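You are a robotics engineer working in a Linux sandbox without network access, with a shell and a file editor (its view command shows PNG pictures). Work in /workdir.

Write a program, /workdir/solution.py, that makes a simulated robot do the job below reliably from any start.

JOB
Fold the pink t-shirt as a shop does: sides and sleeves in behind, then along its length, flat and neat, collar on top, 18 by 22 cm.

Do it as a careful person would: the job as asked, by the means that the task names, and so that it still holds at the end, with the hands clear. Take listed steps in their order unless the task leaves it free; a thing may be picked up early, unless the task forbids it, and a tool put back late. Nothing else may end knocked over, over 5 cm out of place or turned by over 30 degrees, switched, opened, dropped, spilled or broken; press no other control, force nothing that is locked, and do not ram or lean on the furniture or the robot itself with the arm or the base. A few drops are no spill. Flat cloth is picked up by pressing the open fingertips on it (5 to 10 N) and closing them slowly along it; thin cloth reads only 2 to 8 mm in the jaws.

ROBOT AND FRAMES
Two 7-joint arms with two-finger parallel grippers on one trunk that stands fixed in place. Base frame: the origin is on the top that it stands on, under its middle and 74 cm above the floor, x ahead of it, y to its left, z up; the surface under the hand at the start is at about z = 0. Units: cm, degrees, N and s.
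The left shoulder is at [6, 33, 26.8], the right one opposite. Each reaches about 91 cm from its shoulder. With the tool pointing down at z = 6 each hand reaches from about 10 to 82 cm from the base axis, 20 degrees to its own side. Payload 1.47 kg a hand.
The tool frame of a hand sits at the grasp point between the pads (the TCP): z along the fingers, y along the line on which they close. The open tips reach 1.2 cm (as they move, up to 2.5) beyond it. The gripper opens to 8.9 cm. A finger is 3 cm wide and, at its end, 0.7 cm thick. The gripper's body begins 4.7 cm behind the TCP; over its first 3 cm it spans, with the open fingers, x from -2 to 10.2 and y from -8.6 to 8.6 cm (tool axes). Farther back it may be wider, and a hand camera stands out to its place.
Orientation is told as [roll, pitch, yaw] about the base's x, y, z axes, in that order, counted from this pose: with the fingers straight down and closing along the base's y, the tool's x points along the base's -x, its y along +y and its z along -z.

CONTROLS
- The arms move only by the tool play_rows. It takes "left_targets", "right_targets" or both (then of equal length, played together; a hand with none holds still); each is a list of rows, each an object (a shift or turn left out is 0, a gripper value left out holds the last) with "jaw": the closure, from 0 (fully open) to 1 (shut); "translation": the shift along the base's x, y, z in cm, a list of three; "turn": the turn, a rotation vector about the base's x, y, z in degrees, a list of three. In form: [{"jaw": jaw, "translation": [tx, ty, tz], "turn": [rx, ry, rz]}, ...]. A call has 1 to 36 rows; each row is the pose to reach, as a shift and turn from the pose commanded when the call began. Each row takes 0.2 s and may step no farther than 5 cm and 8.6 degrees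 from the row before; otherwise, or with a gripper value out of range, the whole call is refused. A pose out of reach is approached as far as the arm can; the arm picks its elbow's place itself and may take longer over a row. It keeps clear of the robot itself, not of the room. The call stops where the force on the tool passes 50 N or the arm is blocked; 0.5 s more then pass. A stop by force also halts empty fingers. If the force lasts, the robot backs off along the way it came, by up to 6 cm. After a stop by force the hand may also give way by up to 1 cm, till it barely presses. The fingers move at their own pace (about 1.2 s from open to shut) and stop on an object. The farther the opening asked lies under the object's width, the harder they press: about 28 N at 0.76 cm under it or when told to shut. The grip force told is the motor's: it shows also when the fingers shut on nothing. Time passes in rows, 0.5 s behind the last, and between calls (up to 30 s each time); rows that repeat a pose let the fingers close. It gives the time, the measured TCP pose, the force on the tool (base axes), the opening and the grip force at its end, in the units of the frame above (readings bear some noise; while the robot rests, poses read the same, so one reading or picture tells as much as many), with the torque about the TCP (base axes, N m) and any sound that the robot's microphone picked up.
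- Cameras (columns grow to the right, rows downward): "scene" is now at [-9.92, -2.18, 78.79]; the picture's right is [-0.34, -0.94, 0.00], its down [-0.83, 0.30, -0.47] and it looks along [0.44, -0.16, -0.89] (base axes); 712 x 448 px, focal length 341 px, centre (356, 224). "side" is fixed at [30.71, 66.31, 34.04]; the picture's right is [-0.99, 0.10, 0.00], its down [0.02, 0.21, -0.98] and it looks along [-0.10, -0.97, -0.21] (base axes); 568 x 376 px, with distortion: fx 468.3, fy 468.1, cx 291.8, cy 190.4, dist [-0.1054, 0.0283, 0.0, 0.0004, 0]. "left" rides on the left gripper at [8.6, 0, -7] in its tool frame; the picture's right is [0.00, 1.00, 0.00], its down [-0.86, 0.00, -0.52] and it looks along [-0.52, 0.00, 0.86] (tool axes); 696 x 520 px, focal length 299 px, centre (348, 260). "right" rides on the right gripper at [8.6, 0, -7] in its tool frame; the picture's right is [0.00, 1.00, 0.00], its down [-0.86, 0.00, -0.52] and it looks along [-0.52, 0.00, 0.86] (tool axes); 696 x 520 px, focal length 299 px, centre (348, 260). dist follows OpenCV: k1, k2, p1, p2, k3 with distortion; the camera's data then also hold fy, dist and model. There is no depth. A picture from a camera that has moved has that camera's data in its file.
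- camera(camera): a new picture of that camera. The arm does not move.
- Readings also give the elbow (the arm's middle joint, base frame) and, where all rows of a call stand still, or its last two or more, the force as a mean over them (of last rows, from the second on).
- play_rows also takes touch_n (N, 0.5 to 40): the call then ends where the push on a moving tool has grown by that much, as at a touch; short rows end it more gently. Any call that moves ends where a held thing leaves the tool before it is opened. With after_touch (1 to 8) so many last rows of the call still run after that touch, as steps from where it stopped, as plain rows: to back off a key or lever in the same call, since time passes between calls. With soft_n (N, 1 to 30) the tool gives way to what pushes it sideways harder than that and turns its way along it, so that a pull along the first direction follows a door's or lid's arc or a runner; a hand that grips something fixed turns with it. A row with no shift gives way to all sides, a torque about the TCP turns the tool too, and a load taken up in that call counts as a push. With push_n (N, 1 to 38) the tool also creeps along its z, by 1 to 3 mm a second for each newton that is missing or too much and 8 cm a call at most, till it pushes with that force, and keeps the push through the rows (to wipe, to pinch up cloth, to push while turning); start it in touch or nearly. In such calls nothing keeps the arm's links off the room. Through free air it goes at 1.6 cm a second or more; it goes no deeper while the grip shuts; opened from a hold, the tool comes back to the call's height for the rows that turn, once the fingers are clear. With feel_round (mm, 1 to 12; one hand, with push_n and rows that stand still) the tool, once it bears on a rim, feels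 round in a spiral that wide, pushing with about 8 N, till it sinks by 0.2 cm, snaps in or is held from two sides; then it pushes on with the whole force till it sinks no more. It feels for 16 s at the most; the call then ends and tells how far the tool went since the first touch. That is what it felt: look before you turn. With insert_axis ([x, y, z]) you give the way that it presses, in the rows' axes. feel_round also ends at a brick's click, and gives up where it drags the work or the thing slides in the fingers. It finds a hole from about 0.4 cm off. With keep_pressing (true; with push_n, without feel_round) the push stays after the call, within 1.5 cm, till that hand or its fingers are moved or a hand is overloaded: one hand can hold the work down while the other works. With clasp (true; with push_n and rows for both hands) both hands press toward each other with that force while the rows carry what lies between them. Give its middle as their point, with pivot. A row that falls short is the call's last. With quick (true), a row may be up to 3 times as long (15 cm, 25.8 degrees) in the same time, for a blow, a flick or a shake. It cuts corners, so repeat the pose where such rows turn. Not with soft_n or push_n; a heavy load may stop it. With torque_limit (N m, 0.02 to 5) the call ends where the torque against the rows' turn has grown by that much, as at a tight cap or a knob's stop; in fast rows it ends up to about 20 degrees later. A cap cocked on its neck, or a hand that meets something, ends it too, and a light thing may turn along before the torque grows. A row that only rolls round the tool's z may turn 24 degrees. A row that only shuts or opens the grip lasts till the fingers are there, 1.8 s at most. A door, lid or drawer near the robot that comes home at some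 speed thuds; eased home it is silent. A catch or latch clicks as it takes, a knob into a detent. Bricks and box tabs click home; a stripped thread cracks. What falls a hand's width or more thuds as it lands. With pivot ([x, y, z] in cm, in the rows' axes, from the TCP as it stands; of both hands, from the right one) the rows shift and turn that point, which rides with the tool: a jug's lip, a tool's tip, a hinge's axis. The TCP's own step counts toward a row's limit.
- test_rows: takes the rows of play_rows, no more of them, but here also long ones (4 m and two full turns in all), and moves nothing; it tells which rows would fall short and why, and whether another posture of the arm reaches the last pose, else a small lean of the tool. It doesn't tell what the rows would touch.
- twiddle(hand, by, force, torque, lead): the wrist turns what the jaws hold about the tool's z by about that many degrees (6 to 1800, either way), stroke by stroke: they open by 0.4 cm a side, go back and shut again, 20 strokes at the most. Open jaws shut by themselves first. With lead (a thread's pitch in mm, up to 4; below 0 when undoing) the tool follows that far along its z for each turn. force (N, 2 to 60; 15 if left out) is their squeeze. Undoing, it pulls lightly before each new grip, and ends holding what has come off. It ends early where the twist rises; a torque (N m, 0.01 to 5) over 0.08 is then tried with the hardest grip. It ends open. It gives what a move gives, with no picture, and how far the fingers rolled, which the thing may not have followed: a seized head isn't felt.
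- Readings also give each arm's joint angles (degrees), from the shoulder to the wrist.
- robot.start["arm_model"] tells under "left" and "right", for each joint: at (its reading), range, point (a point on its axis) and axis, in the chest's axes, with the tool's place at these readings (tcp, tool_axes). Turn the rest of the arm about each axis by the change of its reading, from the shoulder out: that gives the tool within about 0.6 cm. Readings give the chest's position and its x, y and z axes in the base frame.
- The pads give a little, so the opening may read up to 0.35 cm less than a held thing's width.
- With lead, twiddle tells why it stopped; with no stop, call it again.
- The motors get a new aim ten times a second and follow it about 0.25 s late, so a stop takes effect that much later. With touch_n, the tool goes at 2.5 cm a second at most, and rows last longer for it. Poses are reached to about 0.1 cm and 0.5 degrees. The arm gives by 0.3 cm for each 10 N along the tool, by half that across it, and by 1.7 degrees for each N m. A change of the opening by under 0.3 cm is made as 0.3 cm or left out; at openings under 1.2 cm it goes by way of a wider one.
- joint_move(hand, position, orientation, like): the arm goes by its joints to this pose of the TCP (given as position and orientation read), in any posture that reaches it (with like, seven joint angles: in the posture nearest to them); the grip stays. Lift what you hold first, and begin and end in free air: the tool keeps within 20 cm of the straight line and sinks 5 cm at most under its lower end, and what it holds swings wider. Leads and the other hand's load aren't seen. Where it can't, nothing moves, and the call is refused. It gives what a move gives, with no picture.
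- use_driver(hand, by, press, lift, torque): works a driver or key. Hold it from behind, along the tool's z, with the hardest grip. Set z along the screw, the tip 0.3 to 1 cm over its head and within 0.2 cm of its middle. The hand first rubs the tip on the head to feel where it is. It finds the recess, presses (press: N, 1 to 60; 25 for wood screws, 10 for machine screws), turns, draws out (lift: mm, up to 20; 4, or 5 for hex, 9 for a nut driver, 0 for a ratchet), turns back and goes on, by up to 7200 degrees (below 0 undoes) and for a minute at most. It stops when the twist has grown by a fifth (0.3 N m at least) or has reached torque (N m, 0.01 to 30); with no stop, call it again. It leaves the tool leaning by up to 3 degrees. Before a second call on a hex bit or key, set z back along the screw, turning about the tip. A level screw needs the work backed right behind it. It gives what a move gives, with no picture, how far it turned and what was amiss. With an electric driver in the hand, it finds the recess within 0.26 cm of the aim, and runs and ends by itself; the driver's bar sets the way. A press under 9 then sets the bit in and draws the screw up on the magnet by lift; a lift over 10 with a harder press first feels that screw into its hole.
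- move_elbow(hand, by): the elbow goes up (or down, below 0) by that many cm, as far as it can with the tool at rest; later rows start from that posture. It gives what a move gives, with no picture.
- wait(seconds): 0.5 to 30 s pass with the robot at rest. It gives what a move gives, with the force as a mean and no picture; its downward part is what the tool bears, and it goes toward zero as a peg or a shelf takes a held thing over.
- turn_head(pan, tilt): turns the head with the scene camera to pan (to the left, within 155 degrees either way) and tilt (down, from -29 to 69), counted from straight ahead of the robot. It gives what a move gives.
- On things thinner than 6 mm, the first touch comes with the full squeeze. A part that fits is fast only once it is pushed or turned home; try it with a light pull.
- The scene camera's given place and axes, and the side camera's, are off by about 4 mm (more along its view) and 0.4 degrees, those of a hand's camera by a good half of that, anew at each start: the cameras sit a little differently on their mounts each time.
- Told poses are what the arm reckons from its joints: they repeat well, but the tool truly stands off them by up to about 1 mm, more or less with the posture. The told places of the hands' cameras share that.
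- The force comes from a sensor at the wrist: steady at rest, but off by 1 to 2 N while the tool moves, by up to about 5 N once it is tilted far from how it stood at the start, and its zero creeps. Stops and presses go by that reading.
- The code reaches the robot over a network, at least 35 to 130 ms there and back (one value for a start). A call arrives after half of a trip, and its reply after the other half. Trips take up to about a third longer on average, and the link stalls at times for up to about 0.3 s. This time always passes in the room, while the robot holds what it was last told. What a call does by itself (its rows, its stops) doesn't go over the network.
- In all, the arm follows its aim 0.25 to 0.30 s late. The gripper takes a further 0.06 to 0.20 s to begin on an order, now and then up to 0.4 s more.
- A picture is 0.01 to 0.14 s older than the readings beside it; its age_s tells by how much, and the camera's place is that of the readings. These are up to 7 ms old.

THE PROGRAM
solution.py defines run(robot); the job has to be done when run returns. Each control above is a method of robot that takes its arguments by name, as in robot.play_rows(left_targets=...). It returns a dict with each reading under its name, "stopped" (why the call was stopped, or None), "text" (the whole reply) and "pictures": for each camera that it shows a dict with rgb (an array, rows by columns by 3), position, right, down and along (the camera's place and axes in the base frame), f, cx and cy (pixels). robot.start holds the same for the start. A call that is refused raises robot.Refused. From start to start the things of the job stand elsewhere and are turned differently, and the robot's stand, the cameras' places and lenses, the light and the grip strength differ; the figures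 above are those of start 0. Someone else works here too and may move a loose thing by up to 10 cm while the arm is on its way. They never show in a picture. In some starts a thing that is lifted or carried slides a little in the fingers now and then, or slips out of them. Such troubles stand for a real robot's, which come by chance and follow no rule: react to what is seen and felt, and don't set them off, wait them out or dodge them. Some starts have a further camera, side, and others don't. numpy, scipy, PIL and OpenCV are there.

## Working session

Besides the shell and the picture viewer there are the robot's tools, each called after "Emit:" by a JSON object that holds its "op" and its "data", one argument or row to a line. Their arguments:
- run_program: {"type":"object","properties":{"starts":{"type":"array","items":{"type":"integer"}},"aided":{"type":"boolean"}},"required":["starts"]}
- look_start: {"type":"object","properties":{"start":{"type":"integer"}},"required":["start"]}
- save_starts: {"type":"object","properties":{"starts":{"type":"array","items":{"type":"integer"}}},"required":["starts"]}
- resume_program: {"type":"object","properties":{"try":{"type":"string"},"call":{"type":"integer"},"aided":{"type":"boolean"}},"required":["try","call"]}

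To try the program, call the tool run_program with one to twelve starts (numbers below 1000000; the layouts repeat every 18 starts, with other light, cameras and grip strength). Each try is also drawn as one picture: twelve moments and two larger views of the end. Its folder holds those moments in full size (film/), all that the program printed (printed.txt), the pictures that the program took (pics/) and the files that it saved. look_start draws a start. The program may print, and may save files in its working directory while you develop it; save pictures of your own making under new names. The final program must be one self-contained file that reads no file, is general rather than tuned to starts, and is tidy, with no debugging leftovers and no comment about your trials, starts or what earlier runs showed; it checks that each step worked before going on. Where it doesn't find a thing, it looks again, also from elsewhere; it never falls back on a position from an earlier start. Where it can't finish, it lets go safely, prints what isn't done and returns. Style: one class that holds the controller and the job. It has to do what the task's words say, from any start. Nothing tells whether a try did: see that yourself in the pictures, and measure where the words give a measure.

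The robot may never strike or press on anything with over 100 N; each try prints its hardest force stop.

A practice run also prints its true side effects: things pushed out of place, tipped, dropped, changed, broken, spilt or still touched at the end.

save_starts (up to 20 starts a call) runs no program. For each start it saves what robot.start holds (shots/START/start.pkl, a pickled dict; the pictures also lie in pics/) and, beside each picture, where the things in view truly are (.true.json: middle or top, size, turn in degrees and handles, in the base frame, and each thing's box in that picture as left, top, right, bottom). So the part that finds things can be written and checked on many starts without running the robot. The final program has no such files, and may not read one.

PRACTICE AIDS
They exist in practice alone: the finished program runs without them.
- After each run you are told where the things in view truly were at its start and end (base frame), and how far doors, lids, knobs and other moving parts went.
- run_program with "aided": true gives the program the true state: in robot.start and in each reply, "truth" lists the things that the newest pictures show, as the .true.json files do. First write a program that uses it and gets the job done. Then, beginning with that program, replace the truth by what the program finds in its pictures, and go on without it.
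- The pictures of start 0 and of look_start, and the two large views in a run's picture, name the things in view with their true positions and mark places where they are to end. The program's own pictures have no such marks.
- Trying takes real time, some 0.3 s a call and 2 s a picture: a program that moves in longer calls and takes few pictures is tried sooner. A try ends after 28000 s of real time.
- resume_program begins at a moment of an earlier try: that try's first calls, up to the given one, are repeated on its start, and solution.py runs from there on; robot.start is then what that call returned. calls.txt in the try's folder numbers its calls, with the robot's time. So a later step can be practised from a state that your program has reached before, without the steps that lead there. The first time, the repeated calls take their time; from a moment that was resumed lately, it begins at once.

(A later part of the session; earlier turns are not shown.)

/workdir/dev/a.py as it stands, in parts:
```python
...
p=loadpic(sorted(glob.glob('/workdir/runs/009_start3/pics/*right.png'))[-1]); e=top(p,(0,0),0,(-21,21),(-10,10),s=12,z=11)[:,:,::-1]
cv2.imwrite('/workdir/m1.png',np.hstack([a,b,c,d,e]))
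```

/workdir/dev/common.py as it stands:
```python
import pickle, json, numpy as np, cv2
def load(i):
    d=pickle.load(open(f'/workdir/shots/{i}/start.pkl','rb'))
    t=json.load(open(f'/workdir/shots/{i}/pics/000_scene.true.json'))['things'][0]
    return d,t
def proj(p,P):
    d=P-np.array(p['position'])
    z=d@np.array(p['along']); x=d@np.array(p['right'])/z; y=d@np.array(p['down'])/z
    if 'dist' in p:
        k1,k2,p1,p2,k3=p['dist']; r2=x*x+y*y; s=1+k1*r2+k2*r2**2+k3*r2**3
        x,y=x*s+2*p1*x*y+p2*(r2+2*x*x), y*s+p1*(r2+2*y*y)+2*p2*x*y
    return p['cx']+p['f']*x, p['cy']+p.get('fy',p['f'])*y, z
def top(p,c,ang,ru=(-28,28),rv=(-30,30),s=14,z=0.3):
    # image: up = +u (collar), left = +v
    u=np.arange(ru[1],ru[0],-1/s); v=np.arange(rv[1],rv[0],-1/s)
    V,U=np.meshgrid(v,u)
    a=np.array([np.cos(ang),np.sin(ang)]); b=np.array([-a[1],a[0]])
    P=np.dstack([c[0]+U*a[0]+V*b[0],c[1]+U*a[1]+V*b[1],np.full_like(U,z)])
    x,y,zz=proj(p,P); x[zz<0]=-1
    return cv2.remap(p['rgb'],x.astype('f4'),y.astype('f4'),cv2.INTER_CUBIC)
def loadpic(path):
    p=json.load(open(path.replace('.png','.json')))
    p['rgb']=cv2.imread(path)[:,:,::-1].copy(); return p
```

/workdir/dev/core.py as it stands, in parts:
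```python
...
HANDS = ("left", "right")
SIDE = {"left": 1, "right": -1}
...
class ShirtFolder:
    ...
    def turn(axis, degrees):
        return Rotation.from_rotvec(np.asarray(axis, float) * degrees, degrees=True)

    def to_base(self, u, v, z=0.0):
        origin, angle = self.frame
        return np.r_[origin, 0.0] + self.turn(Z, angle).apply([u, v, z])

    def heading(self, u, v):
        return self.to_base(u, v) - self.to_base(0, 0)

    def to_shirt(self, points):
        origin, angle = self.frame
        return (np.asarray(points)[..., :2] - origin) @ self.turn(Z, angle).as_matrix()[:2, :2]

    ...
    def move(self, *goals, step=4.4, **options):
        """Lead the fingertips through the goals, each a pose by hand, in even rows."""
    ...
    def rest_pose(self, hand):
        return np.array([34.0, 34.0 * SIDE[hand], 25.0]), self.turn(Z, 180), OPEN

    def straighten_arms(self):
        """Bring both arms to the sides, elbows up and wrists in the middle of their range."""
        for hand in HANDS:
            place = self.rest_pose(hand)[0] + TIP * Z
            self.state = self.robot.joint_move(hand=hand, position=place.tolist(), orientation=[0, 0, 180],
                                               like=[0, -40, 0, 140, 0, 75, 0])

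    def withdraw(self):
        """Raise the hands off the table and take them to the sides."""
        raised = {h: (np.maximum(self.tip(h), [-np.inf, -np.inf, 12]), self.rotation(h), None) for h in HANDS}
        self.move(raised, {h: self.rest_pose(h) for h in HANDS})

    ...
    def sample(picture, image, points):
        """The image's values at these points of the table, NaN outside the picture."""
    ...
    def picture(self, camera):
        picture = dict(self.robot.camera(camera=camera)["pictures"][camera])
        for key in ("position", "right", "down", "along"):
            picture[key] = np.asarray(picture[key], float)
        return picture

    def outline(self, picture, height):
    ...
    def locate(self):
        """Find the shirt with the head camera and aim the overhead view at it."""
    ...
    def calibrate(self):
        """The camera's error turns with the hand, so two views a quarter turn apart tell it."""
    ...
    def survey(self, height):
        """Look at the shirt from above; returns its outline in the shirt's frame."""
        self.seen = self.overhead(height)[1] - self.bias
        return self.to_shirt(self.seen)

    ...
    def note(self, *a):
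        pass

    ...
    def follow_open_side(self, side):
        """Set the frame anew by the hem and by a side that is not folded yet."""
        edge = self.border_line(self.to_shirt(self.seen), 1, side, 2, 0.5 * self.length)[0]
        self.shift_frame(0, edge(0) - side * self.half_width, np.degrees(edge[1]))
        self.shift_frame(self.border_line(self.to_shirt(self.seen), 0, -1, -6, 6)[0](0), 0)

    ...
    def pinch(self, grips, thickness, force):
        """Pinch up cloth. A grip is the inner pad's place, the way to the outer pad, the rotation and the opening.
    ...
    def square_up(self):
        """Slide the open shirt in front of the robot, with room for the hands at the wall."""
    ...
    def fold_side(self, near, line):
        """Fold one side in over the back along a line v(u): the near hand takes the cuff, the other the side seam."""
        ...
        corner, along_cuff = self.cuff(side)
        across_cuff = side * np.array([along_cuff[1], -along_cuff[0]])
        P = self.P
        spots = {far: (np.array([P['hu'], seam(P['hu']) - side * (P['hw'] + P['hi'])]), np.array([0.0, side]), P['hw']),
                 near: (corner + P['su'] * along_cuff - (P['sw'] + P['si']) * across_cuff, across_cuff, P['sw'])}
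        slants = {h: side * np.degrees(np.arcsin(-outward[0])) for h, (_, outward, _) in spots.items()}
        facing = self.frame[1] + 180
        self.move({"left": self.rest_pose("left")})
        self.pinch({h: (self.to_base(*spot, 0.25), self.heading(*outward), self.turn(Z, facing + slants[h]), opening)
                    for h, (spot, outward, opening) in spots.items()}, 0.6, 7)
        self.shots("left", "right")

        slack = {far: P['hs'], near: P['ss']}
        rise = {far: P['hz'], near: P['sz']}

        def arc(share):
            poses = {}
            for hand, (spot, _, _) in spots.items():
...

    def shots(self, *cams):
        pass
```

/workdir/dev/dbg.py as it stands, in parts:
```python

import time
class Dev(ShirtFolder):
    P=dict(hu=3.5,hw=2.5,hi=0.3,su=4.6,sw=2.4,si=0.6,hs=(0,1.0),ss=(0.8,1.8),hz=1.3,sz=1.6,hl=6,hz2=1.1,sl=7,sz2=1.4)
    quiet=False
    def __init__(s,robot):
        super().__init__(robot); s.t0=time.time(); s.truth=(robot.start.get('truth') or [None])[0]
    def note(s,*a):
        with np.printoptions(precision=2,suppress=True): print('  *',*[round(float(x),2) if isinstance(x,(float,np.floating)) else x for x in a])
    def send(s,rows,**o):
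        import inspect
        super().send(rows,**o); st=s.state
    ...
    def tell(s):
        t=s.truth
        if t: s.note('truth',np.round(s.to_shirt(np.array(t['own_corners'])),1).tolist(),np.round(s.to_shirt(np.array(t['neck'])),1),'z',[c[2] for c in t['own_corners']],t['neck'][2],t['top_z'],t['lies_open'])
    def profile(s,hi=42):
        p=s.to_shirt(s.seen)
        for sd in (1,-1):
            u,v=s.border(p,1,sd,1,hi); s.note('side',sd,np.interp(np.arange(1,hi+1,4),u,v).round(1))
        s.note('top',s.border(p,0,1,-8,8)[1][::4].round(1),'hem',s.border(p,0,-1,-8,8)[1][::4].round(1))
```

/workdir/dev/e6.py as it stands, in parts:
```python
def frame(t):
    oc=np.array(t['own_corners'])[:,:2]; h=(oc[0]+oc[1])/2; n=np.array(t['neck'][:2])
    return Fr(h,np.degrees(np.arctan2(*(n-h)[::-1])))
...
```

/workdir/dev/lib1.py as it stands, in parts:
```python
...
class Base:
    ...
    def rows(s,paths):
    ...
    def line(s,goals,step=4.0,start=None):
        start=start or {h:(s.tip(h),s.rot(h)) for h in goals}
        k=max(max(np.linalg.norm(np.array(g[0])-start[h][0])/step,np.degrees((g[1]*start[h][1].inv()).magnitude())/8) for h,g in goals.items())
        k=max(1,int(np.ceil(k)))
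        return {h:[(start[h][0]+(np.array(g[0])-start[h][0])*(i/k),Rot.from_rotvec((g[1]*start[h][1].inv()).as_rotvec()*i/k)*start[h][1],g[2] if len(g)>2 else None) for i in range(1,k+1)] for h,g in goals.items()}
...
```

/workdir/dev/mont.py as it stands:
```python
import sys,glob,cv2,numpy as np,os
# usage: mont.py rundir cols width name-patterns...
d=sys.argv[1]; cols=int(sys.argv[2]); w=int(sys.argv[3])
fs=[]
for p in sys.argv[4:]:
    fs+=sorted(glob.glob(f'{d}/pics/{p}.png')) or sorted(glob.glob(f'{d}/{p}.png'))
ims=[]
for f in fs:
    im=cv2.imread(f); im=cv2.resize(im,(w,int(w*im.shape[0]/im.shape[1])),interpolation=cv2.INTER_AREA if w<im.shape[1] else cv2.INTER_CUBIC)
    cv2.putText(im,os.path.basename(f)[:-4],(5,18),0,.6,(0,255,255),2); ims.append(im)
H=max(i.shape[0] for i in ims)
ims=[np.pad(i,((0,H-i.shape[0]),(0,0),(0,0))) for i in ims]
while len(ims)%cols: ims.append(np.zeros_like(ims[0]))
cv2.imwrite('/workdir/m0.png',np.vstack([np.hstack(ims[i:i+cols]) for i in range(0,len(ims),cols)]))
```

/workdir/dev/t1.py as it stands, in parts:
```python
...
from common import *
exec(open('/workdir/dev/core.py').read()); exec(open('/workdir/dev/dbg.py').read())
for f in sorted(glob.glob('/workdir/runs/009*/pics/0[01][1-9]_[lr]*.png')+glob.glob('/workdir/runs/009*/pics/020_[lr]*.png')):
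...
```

View /workdir/m0.png

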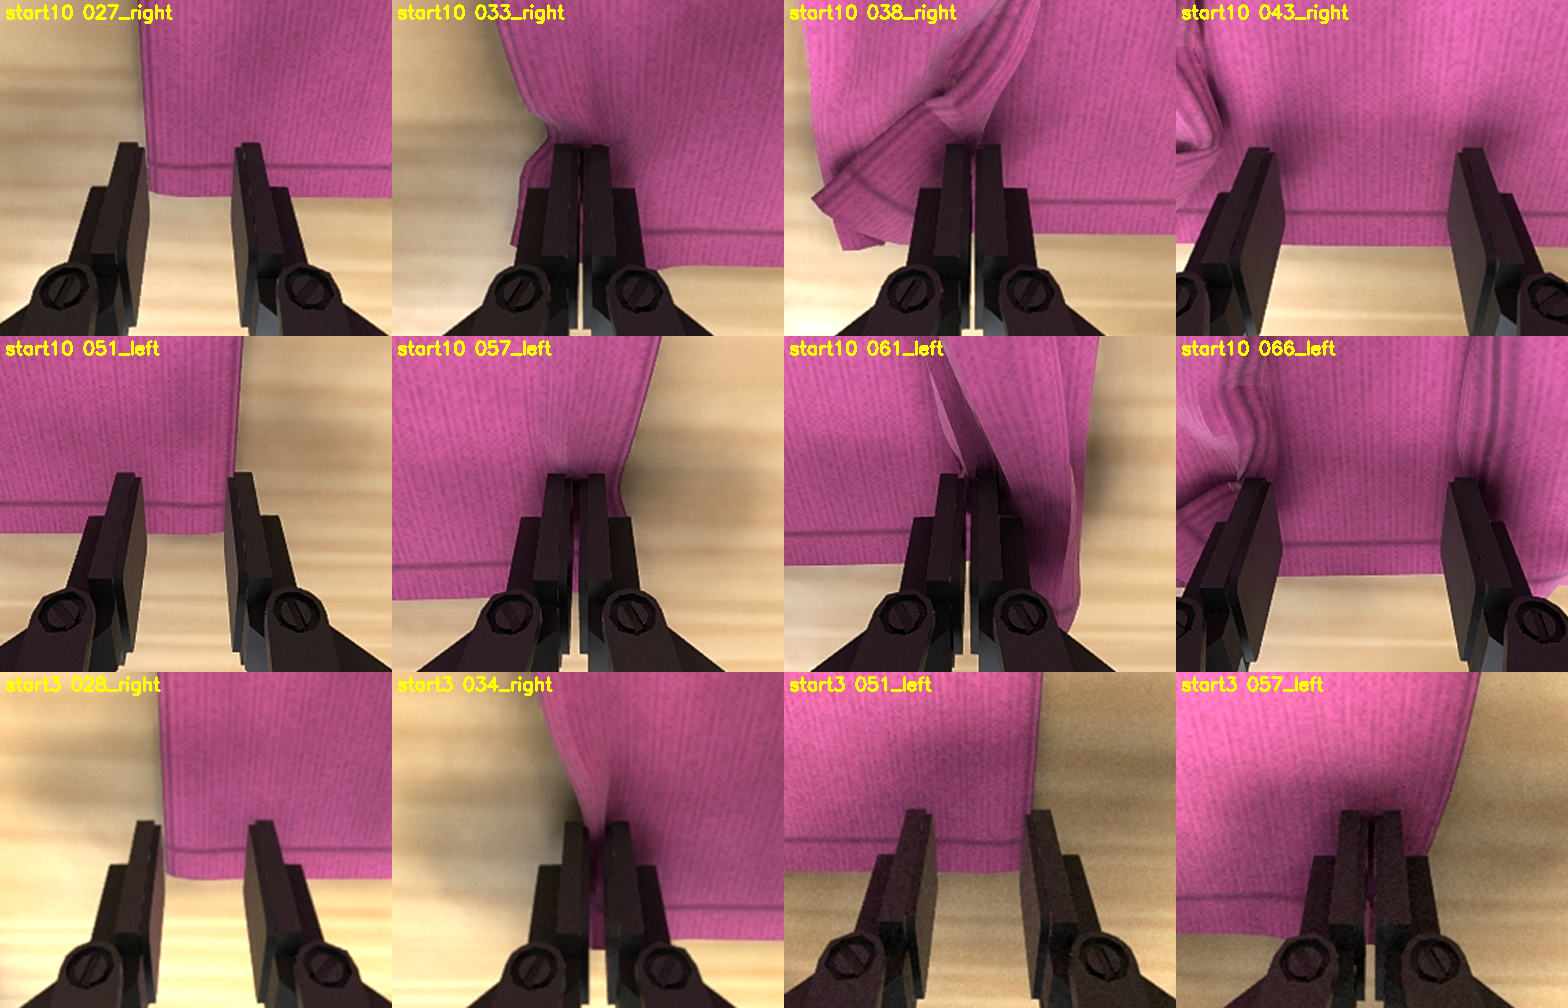

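```bash
cd /workdir && python3 - <<'EOF'
import sys; sys.path.insert(0,'dev')
from common import *
T=[]
for i in range(18):
    d,t=load(i); T.append([round(x,1) for x in t['neck'][:2]]); print(i,T[-1],'side' in d['pictures'],end='; ')
open('dev/lay.py','w').write('LAY='+str(T)+'\n')
s=open('dev/core.py').read()
s=s.replace('''    def to_base(self, u, v, z=0.0):''','''    def lean(self, toward, degrees):
        """The turn that leans an upright hand's wrist toward a level direction."""
        return self.turn(np.cross(Z, toward), degrees)

    def to_base(self, u, v, z=0.0):''')
s=s.replace('''        self.pinch({h: (self.to_base(*spot, 0.25), self.heading(*outward), self.turn(Z, facing + slants[h]), opening)
                    for h, (spot, outward, opening) in spots.items()}, 0.6, 7)''','''        rolls = {far: P['hr'], near: 0}
        self.pinch({h: (self.to_base(*spot, 0.25), self.heading(*outward),
                        self.lean(self.heading(*outward), rolls[h]) * self.turn(Z, facing + slants[h]), opening)
                    for h, (spot, outward, opening) in spots.items()}, 0.6, P['hf'])''')
s=s.replace('''    def shots(self, *cams):''','''    def fold_length(self):
        """Take the shirt by both shoulders and lay the collar end over onto the hem."""
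        P = self.P
        points = self.to_shirt(self.seen)
        slant = P['ls']
        spots = {}
        for hand, side in SIDE.items():
            outward = self.turn(Z, side * slant).apply(X)[:2]
            along = side * np.array([-outward[1], outward[0]])
            corner = points[np.argmax(points @ [1, side])]
            middle = corner @ along - P['lb']
            edge = (points @ outward)[np.abs(points @ along - middle) < 1.5].max()
            spots[hand] = (middle * along + (edge - P['li'] - P['lw']) * outward, outward)
        self.note("spots", *[spots[h][0] for h in HANDS])
        top = points[:, 0].max()

        def facing(hand, share):
            return self.turn(Z, self.frame[1] + SIDE[hand] * (slant * (1 - 2 * share) - 90))

        self.move({"left": self.rest_pose("left")})
        self.pinch({h: (self.to_base(*spot, 0.4), self.heading(*outward),
                        self.lean(self.heading(*outward), P['lr']) * facing(h, 0), P['lw'])
                    for h, (spot, outward) in spots.items()}, 1.6, P['lf'])
        self.shots("left", "right")

        def arc(share):
            poses = {}
            for hand, (spot, outward) in spots.items():
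                end = top - spot[0] - P['lo']
                radius = (spot[0] - end) / 2
                u = end + radius * (1 + np.cos(np.pi * share))
                z = 0.4 + P['lh'] * radius * np.sin(np.pi * share) + (P['lz'] - 0.4) * share
                tilt = self.lean(self.heading(-1, 0), P['ll'] * share)
                poses[hand] = (self.to_base(u, spot[1], z), tilt * facing(hand, share), None)
            return poses

        self.move(*[arc(share) for share in np.arange(1, 4) / 20])
        self.shots("left", "right")
        self.move(*[arc(share) for share in np.arange(4, 15) / 20])
        self.shots("left", "right", "side")
        self.move(*[arc(share) for share in np.arange(15, 21) / 20])
        self.shots("left", "right", "side")
        laid = arc(1)
        self.move({h: (tip, rotation, 5.0) for h, (tip, rotation, _) in laid.items()})
        self.shots("left", "right")
        strokes = {h: self.heading(-outward[0], outward[1]) for h, (_, outward) in spots.items()}
        self.move({h: (tip * [1, 1, 0] + strokes[h] * P['lsw'] + P['lz2'] * Z, rotation, None)
                   for h, (tip, rotation, _) in laid.items()}, step=1.5)
        self.shots("left", "right")
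        self.withdraw()

    def shots(self, *cams):''')
open('dev/core.py','w').write(s)
d=open('dev/dbg.py').read()
d=d.replace("import time\n","""import time,builtins
_log=open('log.txt','a')
def print(*a,**k):
    builtins.print(*a,**k,file=_log); _log.flush()
""")
d=d.replace("P=dict(hu=3.5,hw=2.5,hi=0.3,su=4.6,sw=2.4,si=0.6,hs=(0,1.0),ss=(0.8,1.8),hz=1.3,sz=1.6,hl=6,hz2=1.1,sl=7,sz2=1.4)","P=dict(hu=3.5,hw=3.0,hi=-0.4,hr=3,hf=7,su=4.6,sw=2.4,si=0.6,hs=(0,1.4),ss=(1.6,2.6),hz=1.3,sz=1.6,hl=6,hz2=1.1,sl=7,sz2=1.4,\n      ls=25,lb=1.3,li=-0.4,lw=3.4,lr=5,lf=8,lo=0.5,lh=0.7,lz=3.0,ll=0,lsw=5,lz2=2.9)")
d+='''    def layout(s):
        return int(np.argmin(np.linalg.norm(np.array(LAY)-s.truth['neck'][:2],axis=1)))
    def mark(s,name):
        s.note('MARK',name,'t',s.state['clock'])
    def keep(s,name):
        p=s.last; c=s.to_base(0,0); um=48 if name!='z' else 30; sc=12
        u=np.arange(um,-4,-1/sc); v=np.arange(14,-14,-1/sc); V,U=np.meshgrid(v,u)
        G=c[:2]+U[...,None]*s.heading(1,0)[:2]+V[...,None]*s.heading(0,1)[:2]+s.bias
        q=dict(p); q['position']=p['position']-[0,0,1.0 if name!='z' else 2.0]
        im=np.nan_to_num(s.sample(q,p['rgb'].astype('f4'),G)).clip(0,255).astype('u1')[:,:,::-1].copy()
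        for vv in (-9,9):
            for y in range(0,im.shape[0],12): cv2.line(im,((14-vv)*sc,y),((14-vv)*sc,y+2),(255,255,0))
        for uu in (0,22):
            for x in range(0,im.shape[1],12): cv2.line(im,(x,(um-uu)*sc),(x+2,(um-uu)*sc),(255,255,0))
        cv2.imwrite(f'top_{name}.png',im)
'''
d=d.replace("        return p\n","        s.last=p\n        return p\n")
open('dev/dbg.py','w').write(d)
EOF
cat > dev/e9.py <<'EOF'
def run(robot):
    s=Dev(robot); k=s.layout()
    H=[dict(hw=3.0,hi=-0.4,hr=3,hf=7),dict(hw=3.0,hi=-0.4,hr=0,hf=9),dict(hw=3.6,hi=-0.4,hr=3,hf=9),dict(hw=3.0,hi=0.9,hr=0,hf=9)]
    L=[dict(ls=25,lb=1.3,lw=3.4),dict(ls=45,lb=0.3,lw=3.4),dict(ls=25,lb=1.3,lw=4.2),dict(ls=0,lb=1.6,lw=3.4)]
    s.P.update(H[k%4]); s.P.update(L[(k+k//4)%4]); s.note(k,H[k%4],L[(k+k//4)%4])
    try:
        s.straighten_arms(); s.locate(); s.calibrate(); s.note('bias',s.bias,'edge',s.table_edge)
        s.square_up(); s.tell()
        s.fold_side('left',np.poly1d([0,9.0]))
        s.survey(0.6); s.follow_open_side(-1); s.tell(); s.profile(); s.keep('a')
        s.fold_side('right',np.poly1d([0,-9.0]))
        s.survey(0.6); s.tell(); s.profile(); s.keep('b'); s.mark('sides')
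        s.fold_length()
        s.survey(1.2); s.tell(); s.keep('z'); s.note('RECT',cv2.minAreaRect(s.to_shirt(s.seen).astype('f4')))
        s.move({"left": s.rest_pose("left")})
    except Trouble as e: s.note('TROUBLE',e); builtins.print(e)
EOF
cat > dev/build.sh <<'EOF'
#!/bin/bash
cd /workdir; cat dev/core.py dev/lay.py dev/dbg.py dev/$1.py > solution.py; python3 -c "import ast;ast.parse(open('solution.py').read())"; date
EOF
chmod +x dev/build.sh; dev/build.sh e9
```

```text
0 [59.5, -10.7] True; 1 [68.1, -3.5] True; 2 [52.4, 4.6] True; 3 [49.1, 15.6] True; 4 [60.6, -9.9] True; 5 [66.5, -7.4] True; 6 [68.3, 3.7] True; 7 [62.7, 7.9] True; 8 [65.9, -22.4] True; 9 [64.2, 3.0] True; 10 [62.4, 2.3] True; 11 [57.1, 1.6] True; 12 [60.1, -1.8] True; 13 [51.0, -8.6] True; 14 [68.5, 2.7] True; 15 [63.8, -0.6] True; 16 [59.3, -1.3] True; 17 [68.0, -7.5] True; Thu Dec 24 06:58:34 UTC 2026
```

Emit:
{"op": "run_program", "data": {
  "starts": [0,1,2,3,4,5,6,7],
  "aided": true
}}

```text
start 0: the program ran to its end; ended at 116 s after 88 calls; force stops 0; side effects: none; picture: runs/013_start0/film.png
truly, at the start (base frame, cm): pink t-shirt middle [39.4, -8.0, 0.2], its own corners (two of the hem, then the upper outer ends) [[14.2, -21.4, 0.2], [18.7, 11.6, 0.2], [54.2, 15.5, 0.3], [47.4, -34.5, 0.3]], the middle of its top edge [59.5, -10.7, 0.2], 100% lying open
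truly, at the end (base frame, cm): pink t-shirt middle [30.5, -0.2, 1.5], its own corners (two of the hem, then the upper outer ends) [[20.1, -2.9, 1.1], [20.2, 3.3, 1.7], [28.8, -4.6, 1.6], [31.1, -0.8, 0.5]], the middle of its top edge [21.0, 0.0, 1.0], 27% lying open

start 1: the program ran to its end; ended at 113 s after 88 calls; force stops 0; side effects: none; picture: runs/013_start1/film.png
truly, at the start (base frame, cm): pink t-shirt middle [47.9, -2.0, 0.2], its own corners (two of the hem, then the upper outer ends) [[23.6, -17.0, 0.2], [26.0, 16.2, 0.2], [61.2, 22.3, 0.3], [57.6, -28.0, 0.3]], the middle of its top edge [68.1, -3.5, 0.2], 100% lying open
truly, at the end (base frame, cm): pink t-shirt middle [31.8, 0.1, 1.6], its own corners (two of the hem, then the upper outer ends) [[20.7, -2.0, 1.7], [21.0, 1.9, 1.6], [29.8, -0.1, 0.5], [36.6, -7.6, 1.5]], the middle of its top edge [22.6, 0.7, 0.9], 27% lying open

start 2: the program ran to its end; ended at 124 s after 88 calls; force stops 0; side effects: none; picture: runs/013_start2/film.png
truly, at the start (base frame, cm): pink t-shirt middle [33.1, -1.6, 0.2], its own corners (two of the hem, then the upper outer ends) [[16.1, -24.5, 0.2], [6.0, 7.2, 0.2], [36.4, 25.9, 0.3], [51.7, -22.2, 0.3]], the middle of its top edge [52.4, 4.6, 0.2], 100% lying open
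truly, at the end (base frame, cm): pink t-shirt middle [25.8, 0.3, 1.4], its own corners (two of the hem, then the upper outer ends) [[15.1, -2.1, 1.4], [14.9, 3.5, 1.6], [23.8, -5.1, 2.2], [29.5, -0.2, 0.5]], the middle of its top edge [15.5, 0.1, 0.7], 26% lying open

start 3: the program ran to its end; ended at 113 s after 85 calls; force stops 0; side effects: none; picture: runs/013_start3/film.png
truly, at the start (base frame, cm): pink t-shirt middle [30.7, 7.2, 0.2], its own corners (two of the hem, then the upper outer ends) [[16.6, -17.6, 0.2], [2.7, 12.6, 0.2], [30.5, 34.9, 0.3], [51.6, -11.0, 0.2]], the middle of its top edge [49.1, 15.6, 0.2], 100% lying open
truly, at the end (base frame, cm): pink t-shirt middle [26.7, -0.7, 1.6], its own corners (two of the hem, then the upper outer ends) [[14.9, -3.0, 1.9], [15.3, 4.2, 2.6], [25.3, -5.7, 2.3], [32.8, 1.1, 1.3]], the middle of its top edge [17.6, -2.8, 3.0], 27% lying open
the left hand fell short (stopped in row 8 (right hand): the arm was blocked (forearm on something outside); the commanded pose is now the measured one)

start 4: the program ran to its end; ended at 118 s after 88 calls; force stops 0; side effects: none; picture: runs/013_start4/film.png
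truly, at the start (base frame, cm): pink t-shirt middle [40.7, -6.0, 0.2], its own corners (two of the hem, then the upper outer ends) [[14.8, -17.9, 0.2], [21.1, 14.7, 0.2], [56.8, 16.6, 0.3], [47.2, -33.0, 0.3]], the middle of its top edge [60.6, -9.9, 0.2], 100% lying open
truly, at the end (base frame, cm): pink t-shirt middle [31.2, -0.4, 1.4], its own corners (two of the hem, then the upper outer ends) [[20.6, -3.5, 1.0], [21.0, 4.1, 1.5], [30.1, -3.9, 2.3], [35.4, -3.3, 1.2]], the middle of its top edge [20.5, 0.3, 0.8], 27% lying open

start 5: the program ran to its end; ended at 101 s after 71 calls; force stops 0; side effects: ts tee is still touched; picture: runs/013_start5/film.png
truly, at the start (base frame, cm): pink t-shirt middle [47.1, -1.7, 0.2], its own corners (two of the hem, then the upper outer ends) [[20.2, -11.1, 0.2], [29.6, 20.9, 0.2], [65.3, 19.3, 0.3], [50.9, -29.1, 0.3]], the middle of its top edge [66.5, -7.4, 0.2], 100% lying open
truly, at the end (base frame, cm): pink t-shirt middle [43.1, 1.3, 1.4], its own corners (two of the hem, then the upper outer ends) [[21.1, -0.9, 1.8], [21.0, 2.5, 1.6], [55.3, -4.1, 1.9], [53.7, 8.2, 3.7]], the middle of its top edge [59.0, 0.7, 7.8], 44% lying open
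the left hand fell short (stopped in row 2 (left hand): the arm was blocked (hand on the other arm); the commanded pose is now the measured one)

start 6: the program ran to its end; ended at 119 s after 88 calls; force stops 0; side effects: none; picture: runs/013_start6/film.png
truly, at the start (base frame, cm): pink t-shirt middle [48.2, 0.9, 0.2], its own corners (two of the hem, then the upper outer ends) [[27.6, -18.8, 0.2], [23.0, 14.2, 0.2], [56.1, 27.5, 0.3], [63.0, -22.5, 0.3]], the middle of its top edge [68.3, 3.7, 0.2], 100% lying open
truly, at the end (base frame, cm): pink t-shirt middle [32.5, 2.5, 1.6], its own corners (two of the hem, then the upper outer ends) [[19.8, -4.2, 1.7], [18.6, -0.7, 1.5], [37.5, 1.6, 4.4], [29.4, 5.8, 0.9]], the middle of its top edge [32.0, 9.8, 3.2], 29% lying open

start 7: the program ran to its end; ended at 119 s after 88 calls; force stops 0; side effects: none; picture: runs/013_start7/film.png
truly, at the start (base frame, cm): pink t-shirt middle [43.1, 2.9, 0.2], its own corners (two of the hem, then the upper outer ends) [[24.8, -19.0, 0.2], [16.5, 13.2, 0.2], [47.9, 30.1, 0.3], [60.5, -18.7, 0.3]], the middle of its top edge [62.7, 7.9, 0.2], 100% lying open
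truly, at the end (base frame, cm): pink t-shirt middle [31.5, -0.5, 1.4], its own corners (two of the hem, then the upper outer ends) [[20.8, -4.3, 1.7], [20.5, 2.4, 1.6], [29.6, -5.4, 2.8], [35.6, -4.7, 2.0]], the middle of its top edge [21.2, -0.2, 0.7], 27% lying open
```

```bash
cd /workdir && cat > dev/tops.py <<'EOF'
import sys,glob,cv2,numpy as np,os
# tops.py run name[,name] [cols]
run=sys.argv[1]; rows=[]
ds=sorted(glob.glob(f'/workdir/runs/{run}_start*'),key=lambda d:int(d.split('start')[-1]))
w=int(sys.argv[3]) if len(sys.argv)>3 else 200
for n in sys.argv[2].split(','):
    ims=[]
    for d in ds:
        f=f'{d}/top_{n}.png'
        im=cv2.imread(f) if os.path.exists(f) else np.zeros((336,336,3),'u1')
        im=cv2.resize(im,(w,int(w*im.shape[0]/im.shape[1])),interpolation=cv2.INTER_AREA); cv2.putText(im,d.split('start')[-1]+n,(3,14),0,.5,(0,255,255),1); ims.append(im)
    H=max(i.shape[0] for i in ims); ims=[np.pad(i,((0,H-i.shape[0]),(0,0),(0,0))) for i in ims]
    per=max(1,1700//w)
    for i in range(0,len(ims),per): rows.append(np.hstack(ims[i:i+per]))
W=max(r.shape[1] for r in rows)
cv2.imwrite('/workdir/m1.png',np.vstack([np.pad(r,((0,0),(0,W-r.shape[1]),(0,0))) for r in rows]))
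EOF
python3 dev/tops.py 013 a,b,z; for i in 0 1 2 3 4 5 6 7; do f=runs/013_start$i/log.txt; head -1 $f; grep -E "^\[pinch" $f | sed -E 's/\[pinch\] t=[0-9.]+ real=[0-9]+//; s/\[[^]]*\] Fz [-0-9.]+//g' | tr '\n' ';'; echo; grep RECT $f | sed -E 's/([0-9]\.[0-9])[0-9]+/\1/g'; tail -1 $f | cut -c1-60;  done
```

```text
  * 0 {'hw': 3.0, 'hi': -0.4, 'hr': 3, 'hf': 7} {'ls': 25, 'lb': 1.3, 'lw': 3.4}
  | r  gap 0.32 g 4.9 | l  gap 0.44 g 7.6;  | l  gap 0.28 g 7.0 | r  gap 0.44 g 10.7;  | l  gap 0.36 g 24.7 | r  gap 0.36 g 7.4;
  * RECT ((10.0, -0.5), (21.4, 19.6), 1.5)
[run] t=115.9 real=383  | l [34.1 34.  24.9] Fz -0.1 gap 8.8
  * 1 {'hw': 3.0, 'hi': -0.4, 'hr': 0, 'hf': 9} {'ls': 45, 'lb': 0.3, 'lw': 3.4}
  | r  gap 0.41 g 26.0 | l  gap 0.49 g 7.7;  | l  gap 0.43 g 16.0 | r  gap 0.43 g 6.0;  | l  gap 0.35 g 24.2 | r  gap 0.41 g 8.2;
  * RECT ((10.6, -0.3), (21.1, 19.9), 0.8)
[run] t=112.7 real=403  | l [34. 34. 25.] Fz 0.3 gap 8.87 g 
  * 2 {'hw': 3.6, 'hi': -0.4, 'hr': 3, 'hf': 9} {'ls': 25, 'lb': 1.3, 'lw': 4.2}
  | r  gap 0.27 g 11.4 | l  gap 0.43 g 9.0;  | l  gap 0.39 g 10.6 | r  gap 0.39 g 16.9;  | l  gap 0.43 g 11.2 | r  gap 0.47 g 5.2;
  * RECT ((10.8, 0.3), (21.1, 18.2), 2.0)
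[run] t=123.7 real=431  | l [34.  33.8 25.1] Fz 0.1 gap 8.89
  * 3 {'hw': 3.0, 'hi': 0.9, 'hr': 0, 'hf': 9} {'ls': 0, 'lb': 1.6, 'lw': 3.4}
  | r  gap 0.44 g 6.8 | l  gap 0.44 g 6.9;  | l  gap 0.52 g 7.3 | r  gap 0.44 g 9.3;  | l  gap 0.08 g 2.2 | r  gap 0.2 g 10.9;
  * TROUBLE the left hand fell short (stopped in row 8 (righ
  * 4 {'hw': 3.0, 'hi': -0.4, 'hr': 3, 'hf': 7} {'ls': 45, 'lb': 0.3, 'lw': 3.4}
  | r  gap 0.28 g 8.2 | l  gap 0.44 g 6.7;  | l  gap 0.23 g 28.1 | r  gap 0.44 g 9.7;  | l  gap 0.37 g 21.2 | r  gap 0.44 g 16.5;
  * RECT ((9.9, -0.8), (19.3, 21.1), 89.3)
[run] t=118.4 real=370  | l [33.9 34.1 24.9] Fz -0.2 gap 8.8
  * 5 {'hw': 3.0, 'hi': -0.4, 'hr': 0, 'hf': 9} {'ls': 25, 'lb': 1.3, 'lw': 4.2}
  | r  gap 0.43 g 7.9 | l  gap 0.35 g 27.8;  | l  gap 0.49 g 6.7 | r  gap 0.41 g 23.1;  | l  gap 0.35 g 27.9 | r  gap 0.51 g 4.0;
  * TROUBLE the left hand fell short (stopped in row 2 (left
  * 6 {'hw': 3.6, 'hi': -0.4, 'hr': 3, 'hf': 9} {'ls': 0, 'lb': 1.6, 'lw': 3.4}
  | r  gap 0.34 g 9.3 | l  gap 0.34 g 26.2;  | l  gap 0.61 g 5.5 | r  gap 0.34 g 25.7;  | l  gap 0.34 g 4.5 | r  gap 0.0 g 1.1;
  * RECT ((9.2, 1.5), (23.7, 19.4), 17.1)
[run] t=118.8 real=441  | l [34. 34. 25.] Fz -0.1 gap 8.89 g
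  * 7 {'hw': 3.0, 'hi': 0.9, 'hr': 0, 'hf': 9} {'ls': 25, 'lb': 1.3, 'lw': 3.4}
  | r  gap 0.45 g 15.0 | l  gap 0.45 g 7.6;  | l  gap 0.45 g 8.9 | r  gap 0.39 g 16.6;  | l  gap 0.39 g 9.0 | r  gap 0.36 g 10.0;
  * RECT ((10.6, -0.6), (18.8, 21.1), 89.5)
[run] t=118.7 real=403  | l [34.  33.9 25.1] Fz 0.0 gap 8.88
```

View /workdir/m1.png

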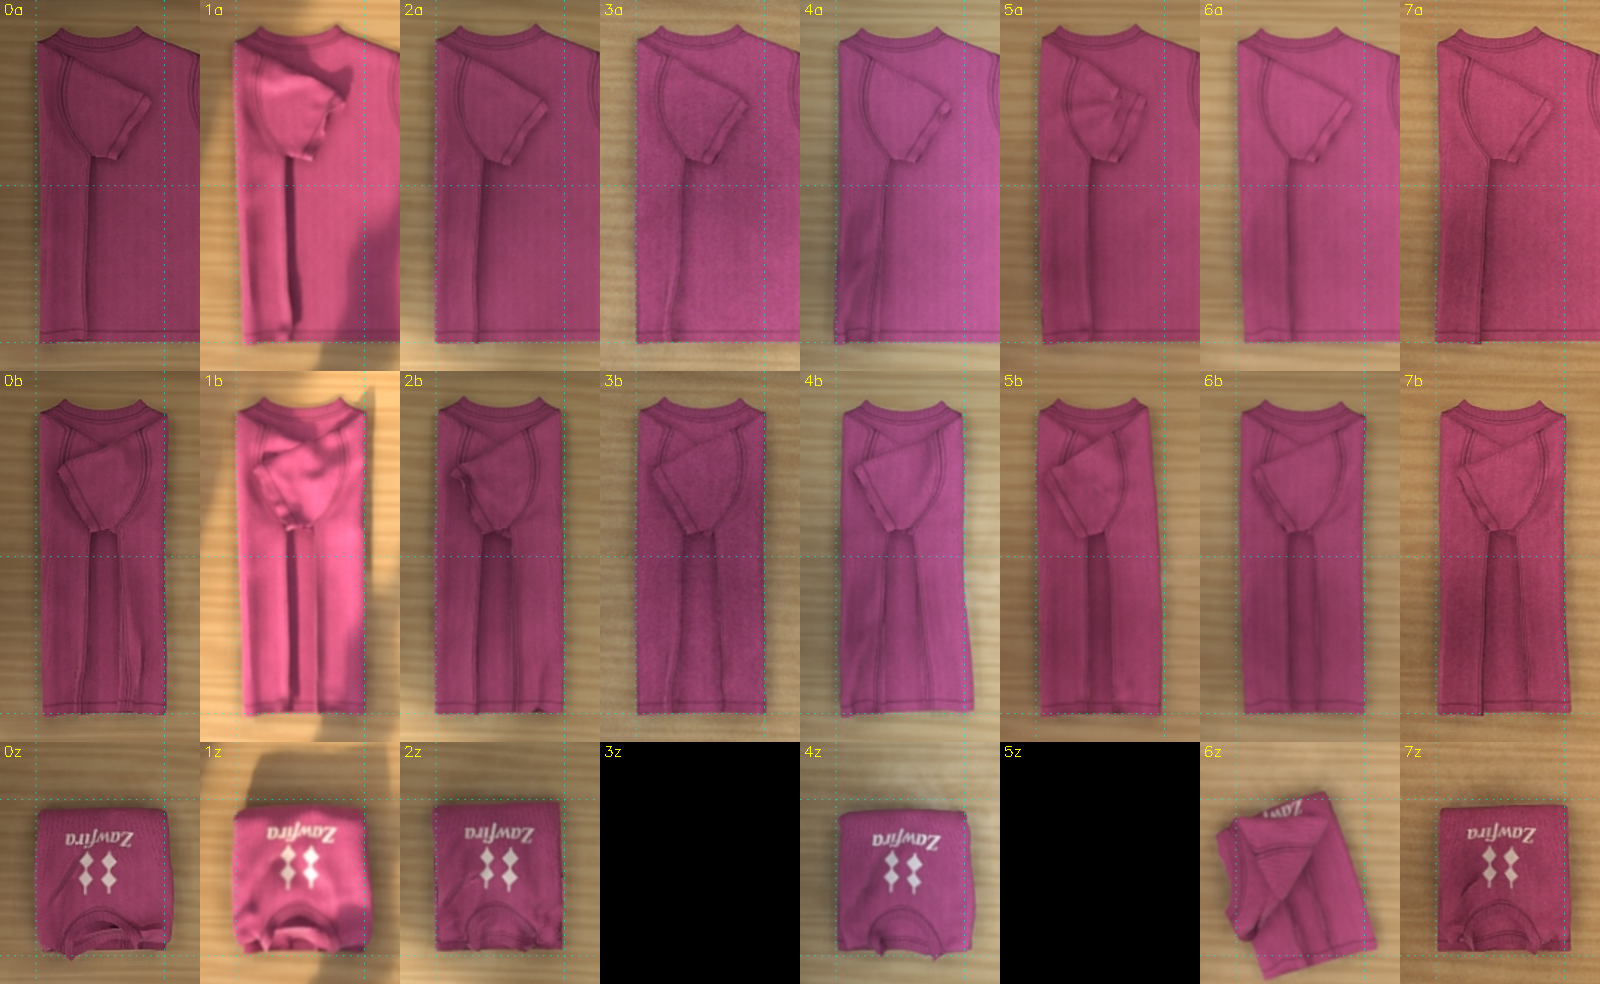

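```bash
cd /workdir && for i in 0 1 2 4 7; do grep -E "truth" runs/013_start$i/log.txt | tail -2 | cut -c1-170; done; grep -A30 MARK runs/013_start7/log.txt | cut -c1-170; ls runs/013_start7/pics/*.png | xargs -n1 basename | tail -22 | tr '\n' ' '; python3 dev/mont.py runs/013_start7 5 340 $(ls runs/013_start7/pics/*.png | xargs -n1 basename | tail -17 | head -16| sed 's/.png//'); python3 dev/tops.py 013 z 400
```

```text
  * truth [[0.5, -3.2], [0.4, 2.6], [34.4, -6.6], [34.8, 5.2]] [42.9 -0.2] z [1.4, 2.3, 1.1, 2.0] 0.2 2.4 0.52
  * truth [[0.8, -3.3], [0.8, 2.9], [9.5, -4.9], [11.8, -1.1]] [ 1.6 -0.4] z [1.1, 1.7, 1.6, 0.5] 1.0 4.3 0.27
  * truth [[0.3, -2.4], [0.6, 1.6], [34.1, -5.1], [34.8, 5.5]] [43.  -0.3] z [1.8, 1.7, 1.9, 2.0] 0.2 2.4 0.52
  * truth [[0.5, -2.5], [0.7, 1.4], [9.5, -0.4], [16.4, -7.8]] [2.3 0.2] z [1.7, 1.6, 0.5, 1.5] 0.9 4.4 0.27
  * truth [[0.4, -2.1], [0.2, 3.3], [33.5, -5.8], [34.2, 6.2]] [43.1 -0. ] z [1.7, 1.8, 1.3, 2.1] 0.2 2.4 0.53
  * truth [[0.7, -2.2], [0.6, 3.4], [9.4, -5.3], [15.2, -0.4]] [ 1.2 -0. ] z [1.4, 1.6, 2.2, 0.5] 0.7 3.7 0.26
  * truth [[0.7, -4.2], [0.5, 3.5], [33.3, -6.1], [34.9, 5.6]] [42.9 -0.6] z [1.4, 1.7, 2.0, 1.9] 0.2 3.2 0.52
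  * truth [[0.6, -4.1], [0.8, 3.5], [10.1, -4.4], [15.3, -3.7]] [ 0.4 -0.3] z [1.0, 1.5, 2.3, 1.2] 0.8 4.1 0.27
  * truth [[0.6, -4.0], [-0.0, 2.7], [33.9, -6.7], [34.6, 5.4]] [42.8 -0.1] z [1.9, 2.0, 0.9, 1.8] 0.2 2.7 0.52
  * truth [[0.7, -4.5], [0.4, 2.2], [9.5, -5.5], [15.5, -4.8]] [ 1.1 -0.4] z [1.7, 1.6, 2.8, 2.0] 0.7 3.8 0.27
  * MARK sides t 86.4
  * spots [40.2   5.77] [39.73 -6.65]
[fold_length] t=89.3 real=288  | l [33.9 34.  25. ] Fz -0.2 gap 8.88 g 0.1
[approach] t=94.1 real=291  | l [61.9  6.5  4.5] Fz -0.1 gap 3.39 g 0.0 | r [61.3 -7.4  4.4] Fz 0.6 gap 3.36 g 0.1
  * moved left 0
  * moved right 0
[press] t=95.4 real=296  | l [61.9  6.5  0.7] Fz 0.4 gap 3.39 g 0.1 | r [61.3 -7.4  0.8] Fz 0.6 gap 3.36 g 0.0
[press] t=96.8 real=306  | l [61.9  6.5  0.2] Fz 8.1 gap 3.45 g 0.9 | r [61.4 -7.4  0.2] Fz 7.9 gap 3.39 g 0.3
[pinch] t=98.4 real=318  | l [60.7  5.8  0.3] Fz 6.2 gap 0.39 g 9.0 | r [60.3 -6.7  0.3] Fz 7.6 gap 0.36 g 10.0
[fold_length] t=100.2 real=334  | l [58.   5.9  6.1] Fz 0.0 gap 0.36 g 8.3 | r [57.5 -6.7  5.9] Fz 0.4 gap 0.33 g 9.2
[fold_length] t=103.4 real=358  | l [31.1  5.9 12.7] Fz -0.2 gap 0.36 g 8.5 | r [31.3 -6.5 12.3] Fz 0.3 gap 0.33 g 8.8
[fold_length] t=105.5 real=374  | l [23.4  5.9  3. ] Fz -0.1 gap 0.36 g 8.2 | r [23.9 -6.5  3. ] Fz 0.7 gap 0.33 g 8.6
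[fold_length] t=107.2 real=385  | l [23.5  6.   3.1] Fz -0.1 gap 5.01 g 0.1 | r [23.9 -6.5  3.1] Fz 0.0 gap 5.04 g 0.1
[fold_length] t=109.0 real=395  | l [19.   8.1  2.8] Fz -0.3 gap 5.01 g 0.1 | r [19.4 -8.6  2.9] Fz 0.0 gap 5.04 g 0.0
  * truth [[0.7, -4.5], [0.4, 2.2], [9.5, -5.5], [15.5, -4.8]] [ 1.1 -0.4] z [1.7, 1.6, 2.8, 2.0] 0.7 3.8 0.27
  * RECT ((10.642608642578125, -0.6508321762084961), (18.879592895507812, 21.156288146972656), 89.52373504638672)
[run] t=118.7 real=403  | l [34.  33.9 25.1] Fz 0.0 gap 8.88 g 0.1
061_left.png 062_right.png 065_left.png 066_right.png 070_left.png 074_left.png 075_right.png 080_left.png 081_right.png 084_left.png 085_right.png 087_left.png 088_right.png 089_side.png 092_left.png 093_right.png 094_side.png 096_left.png 097_right.png 099_left.png 100_right.png 104_left.png 
```

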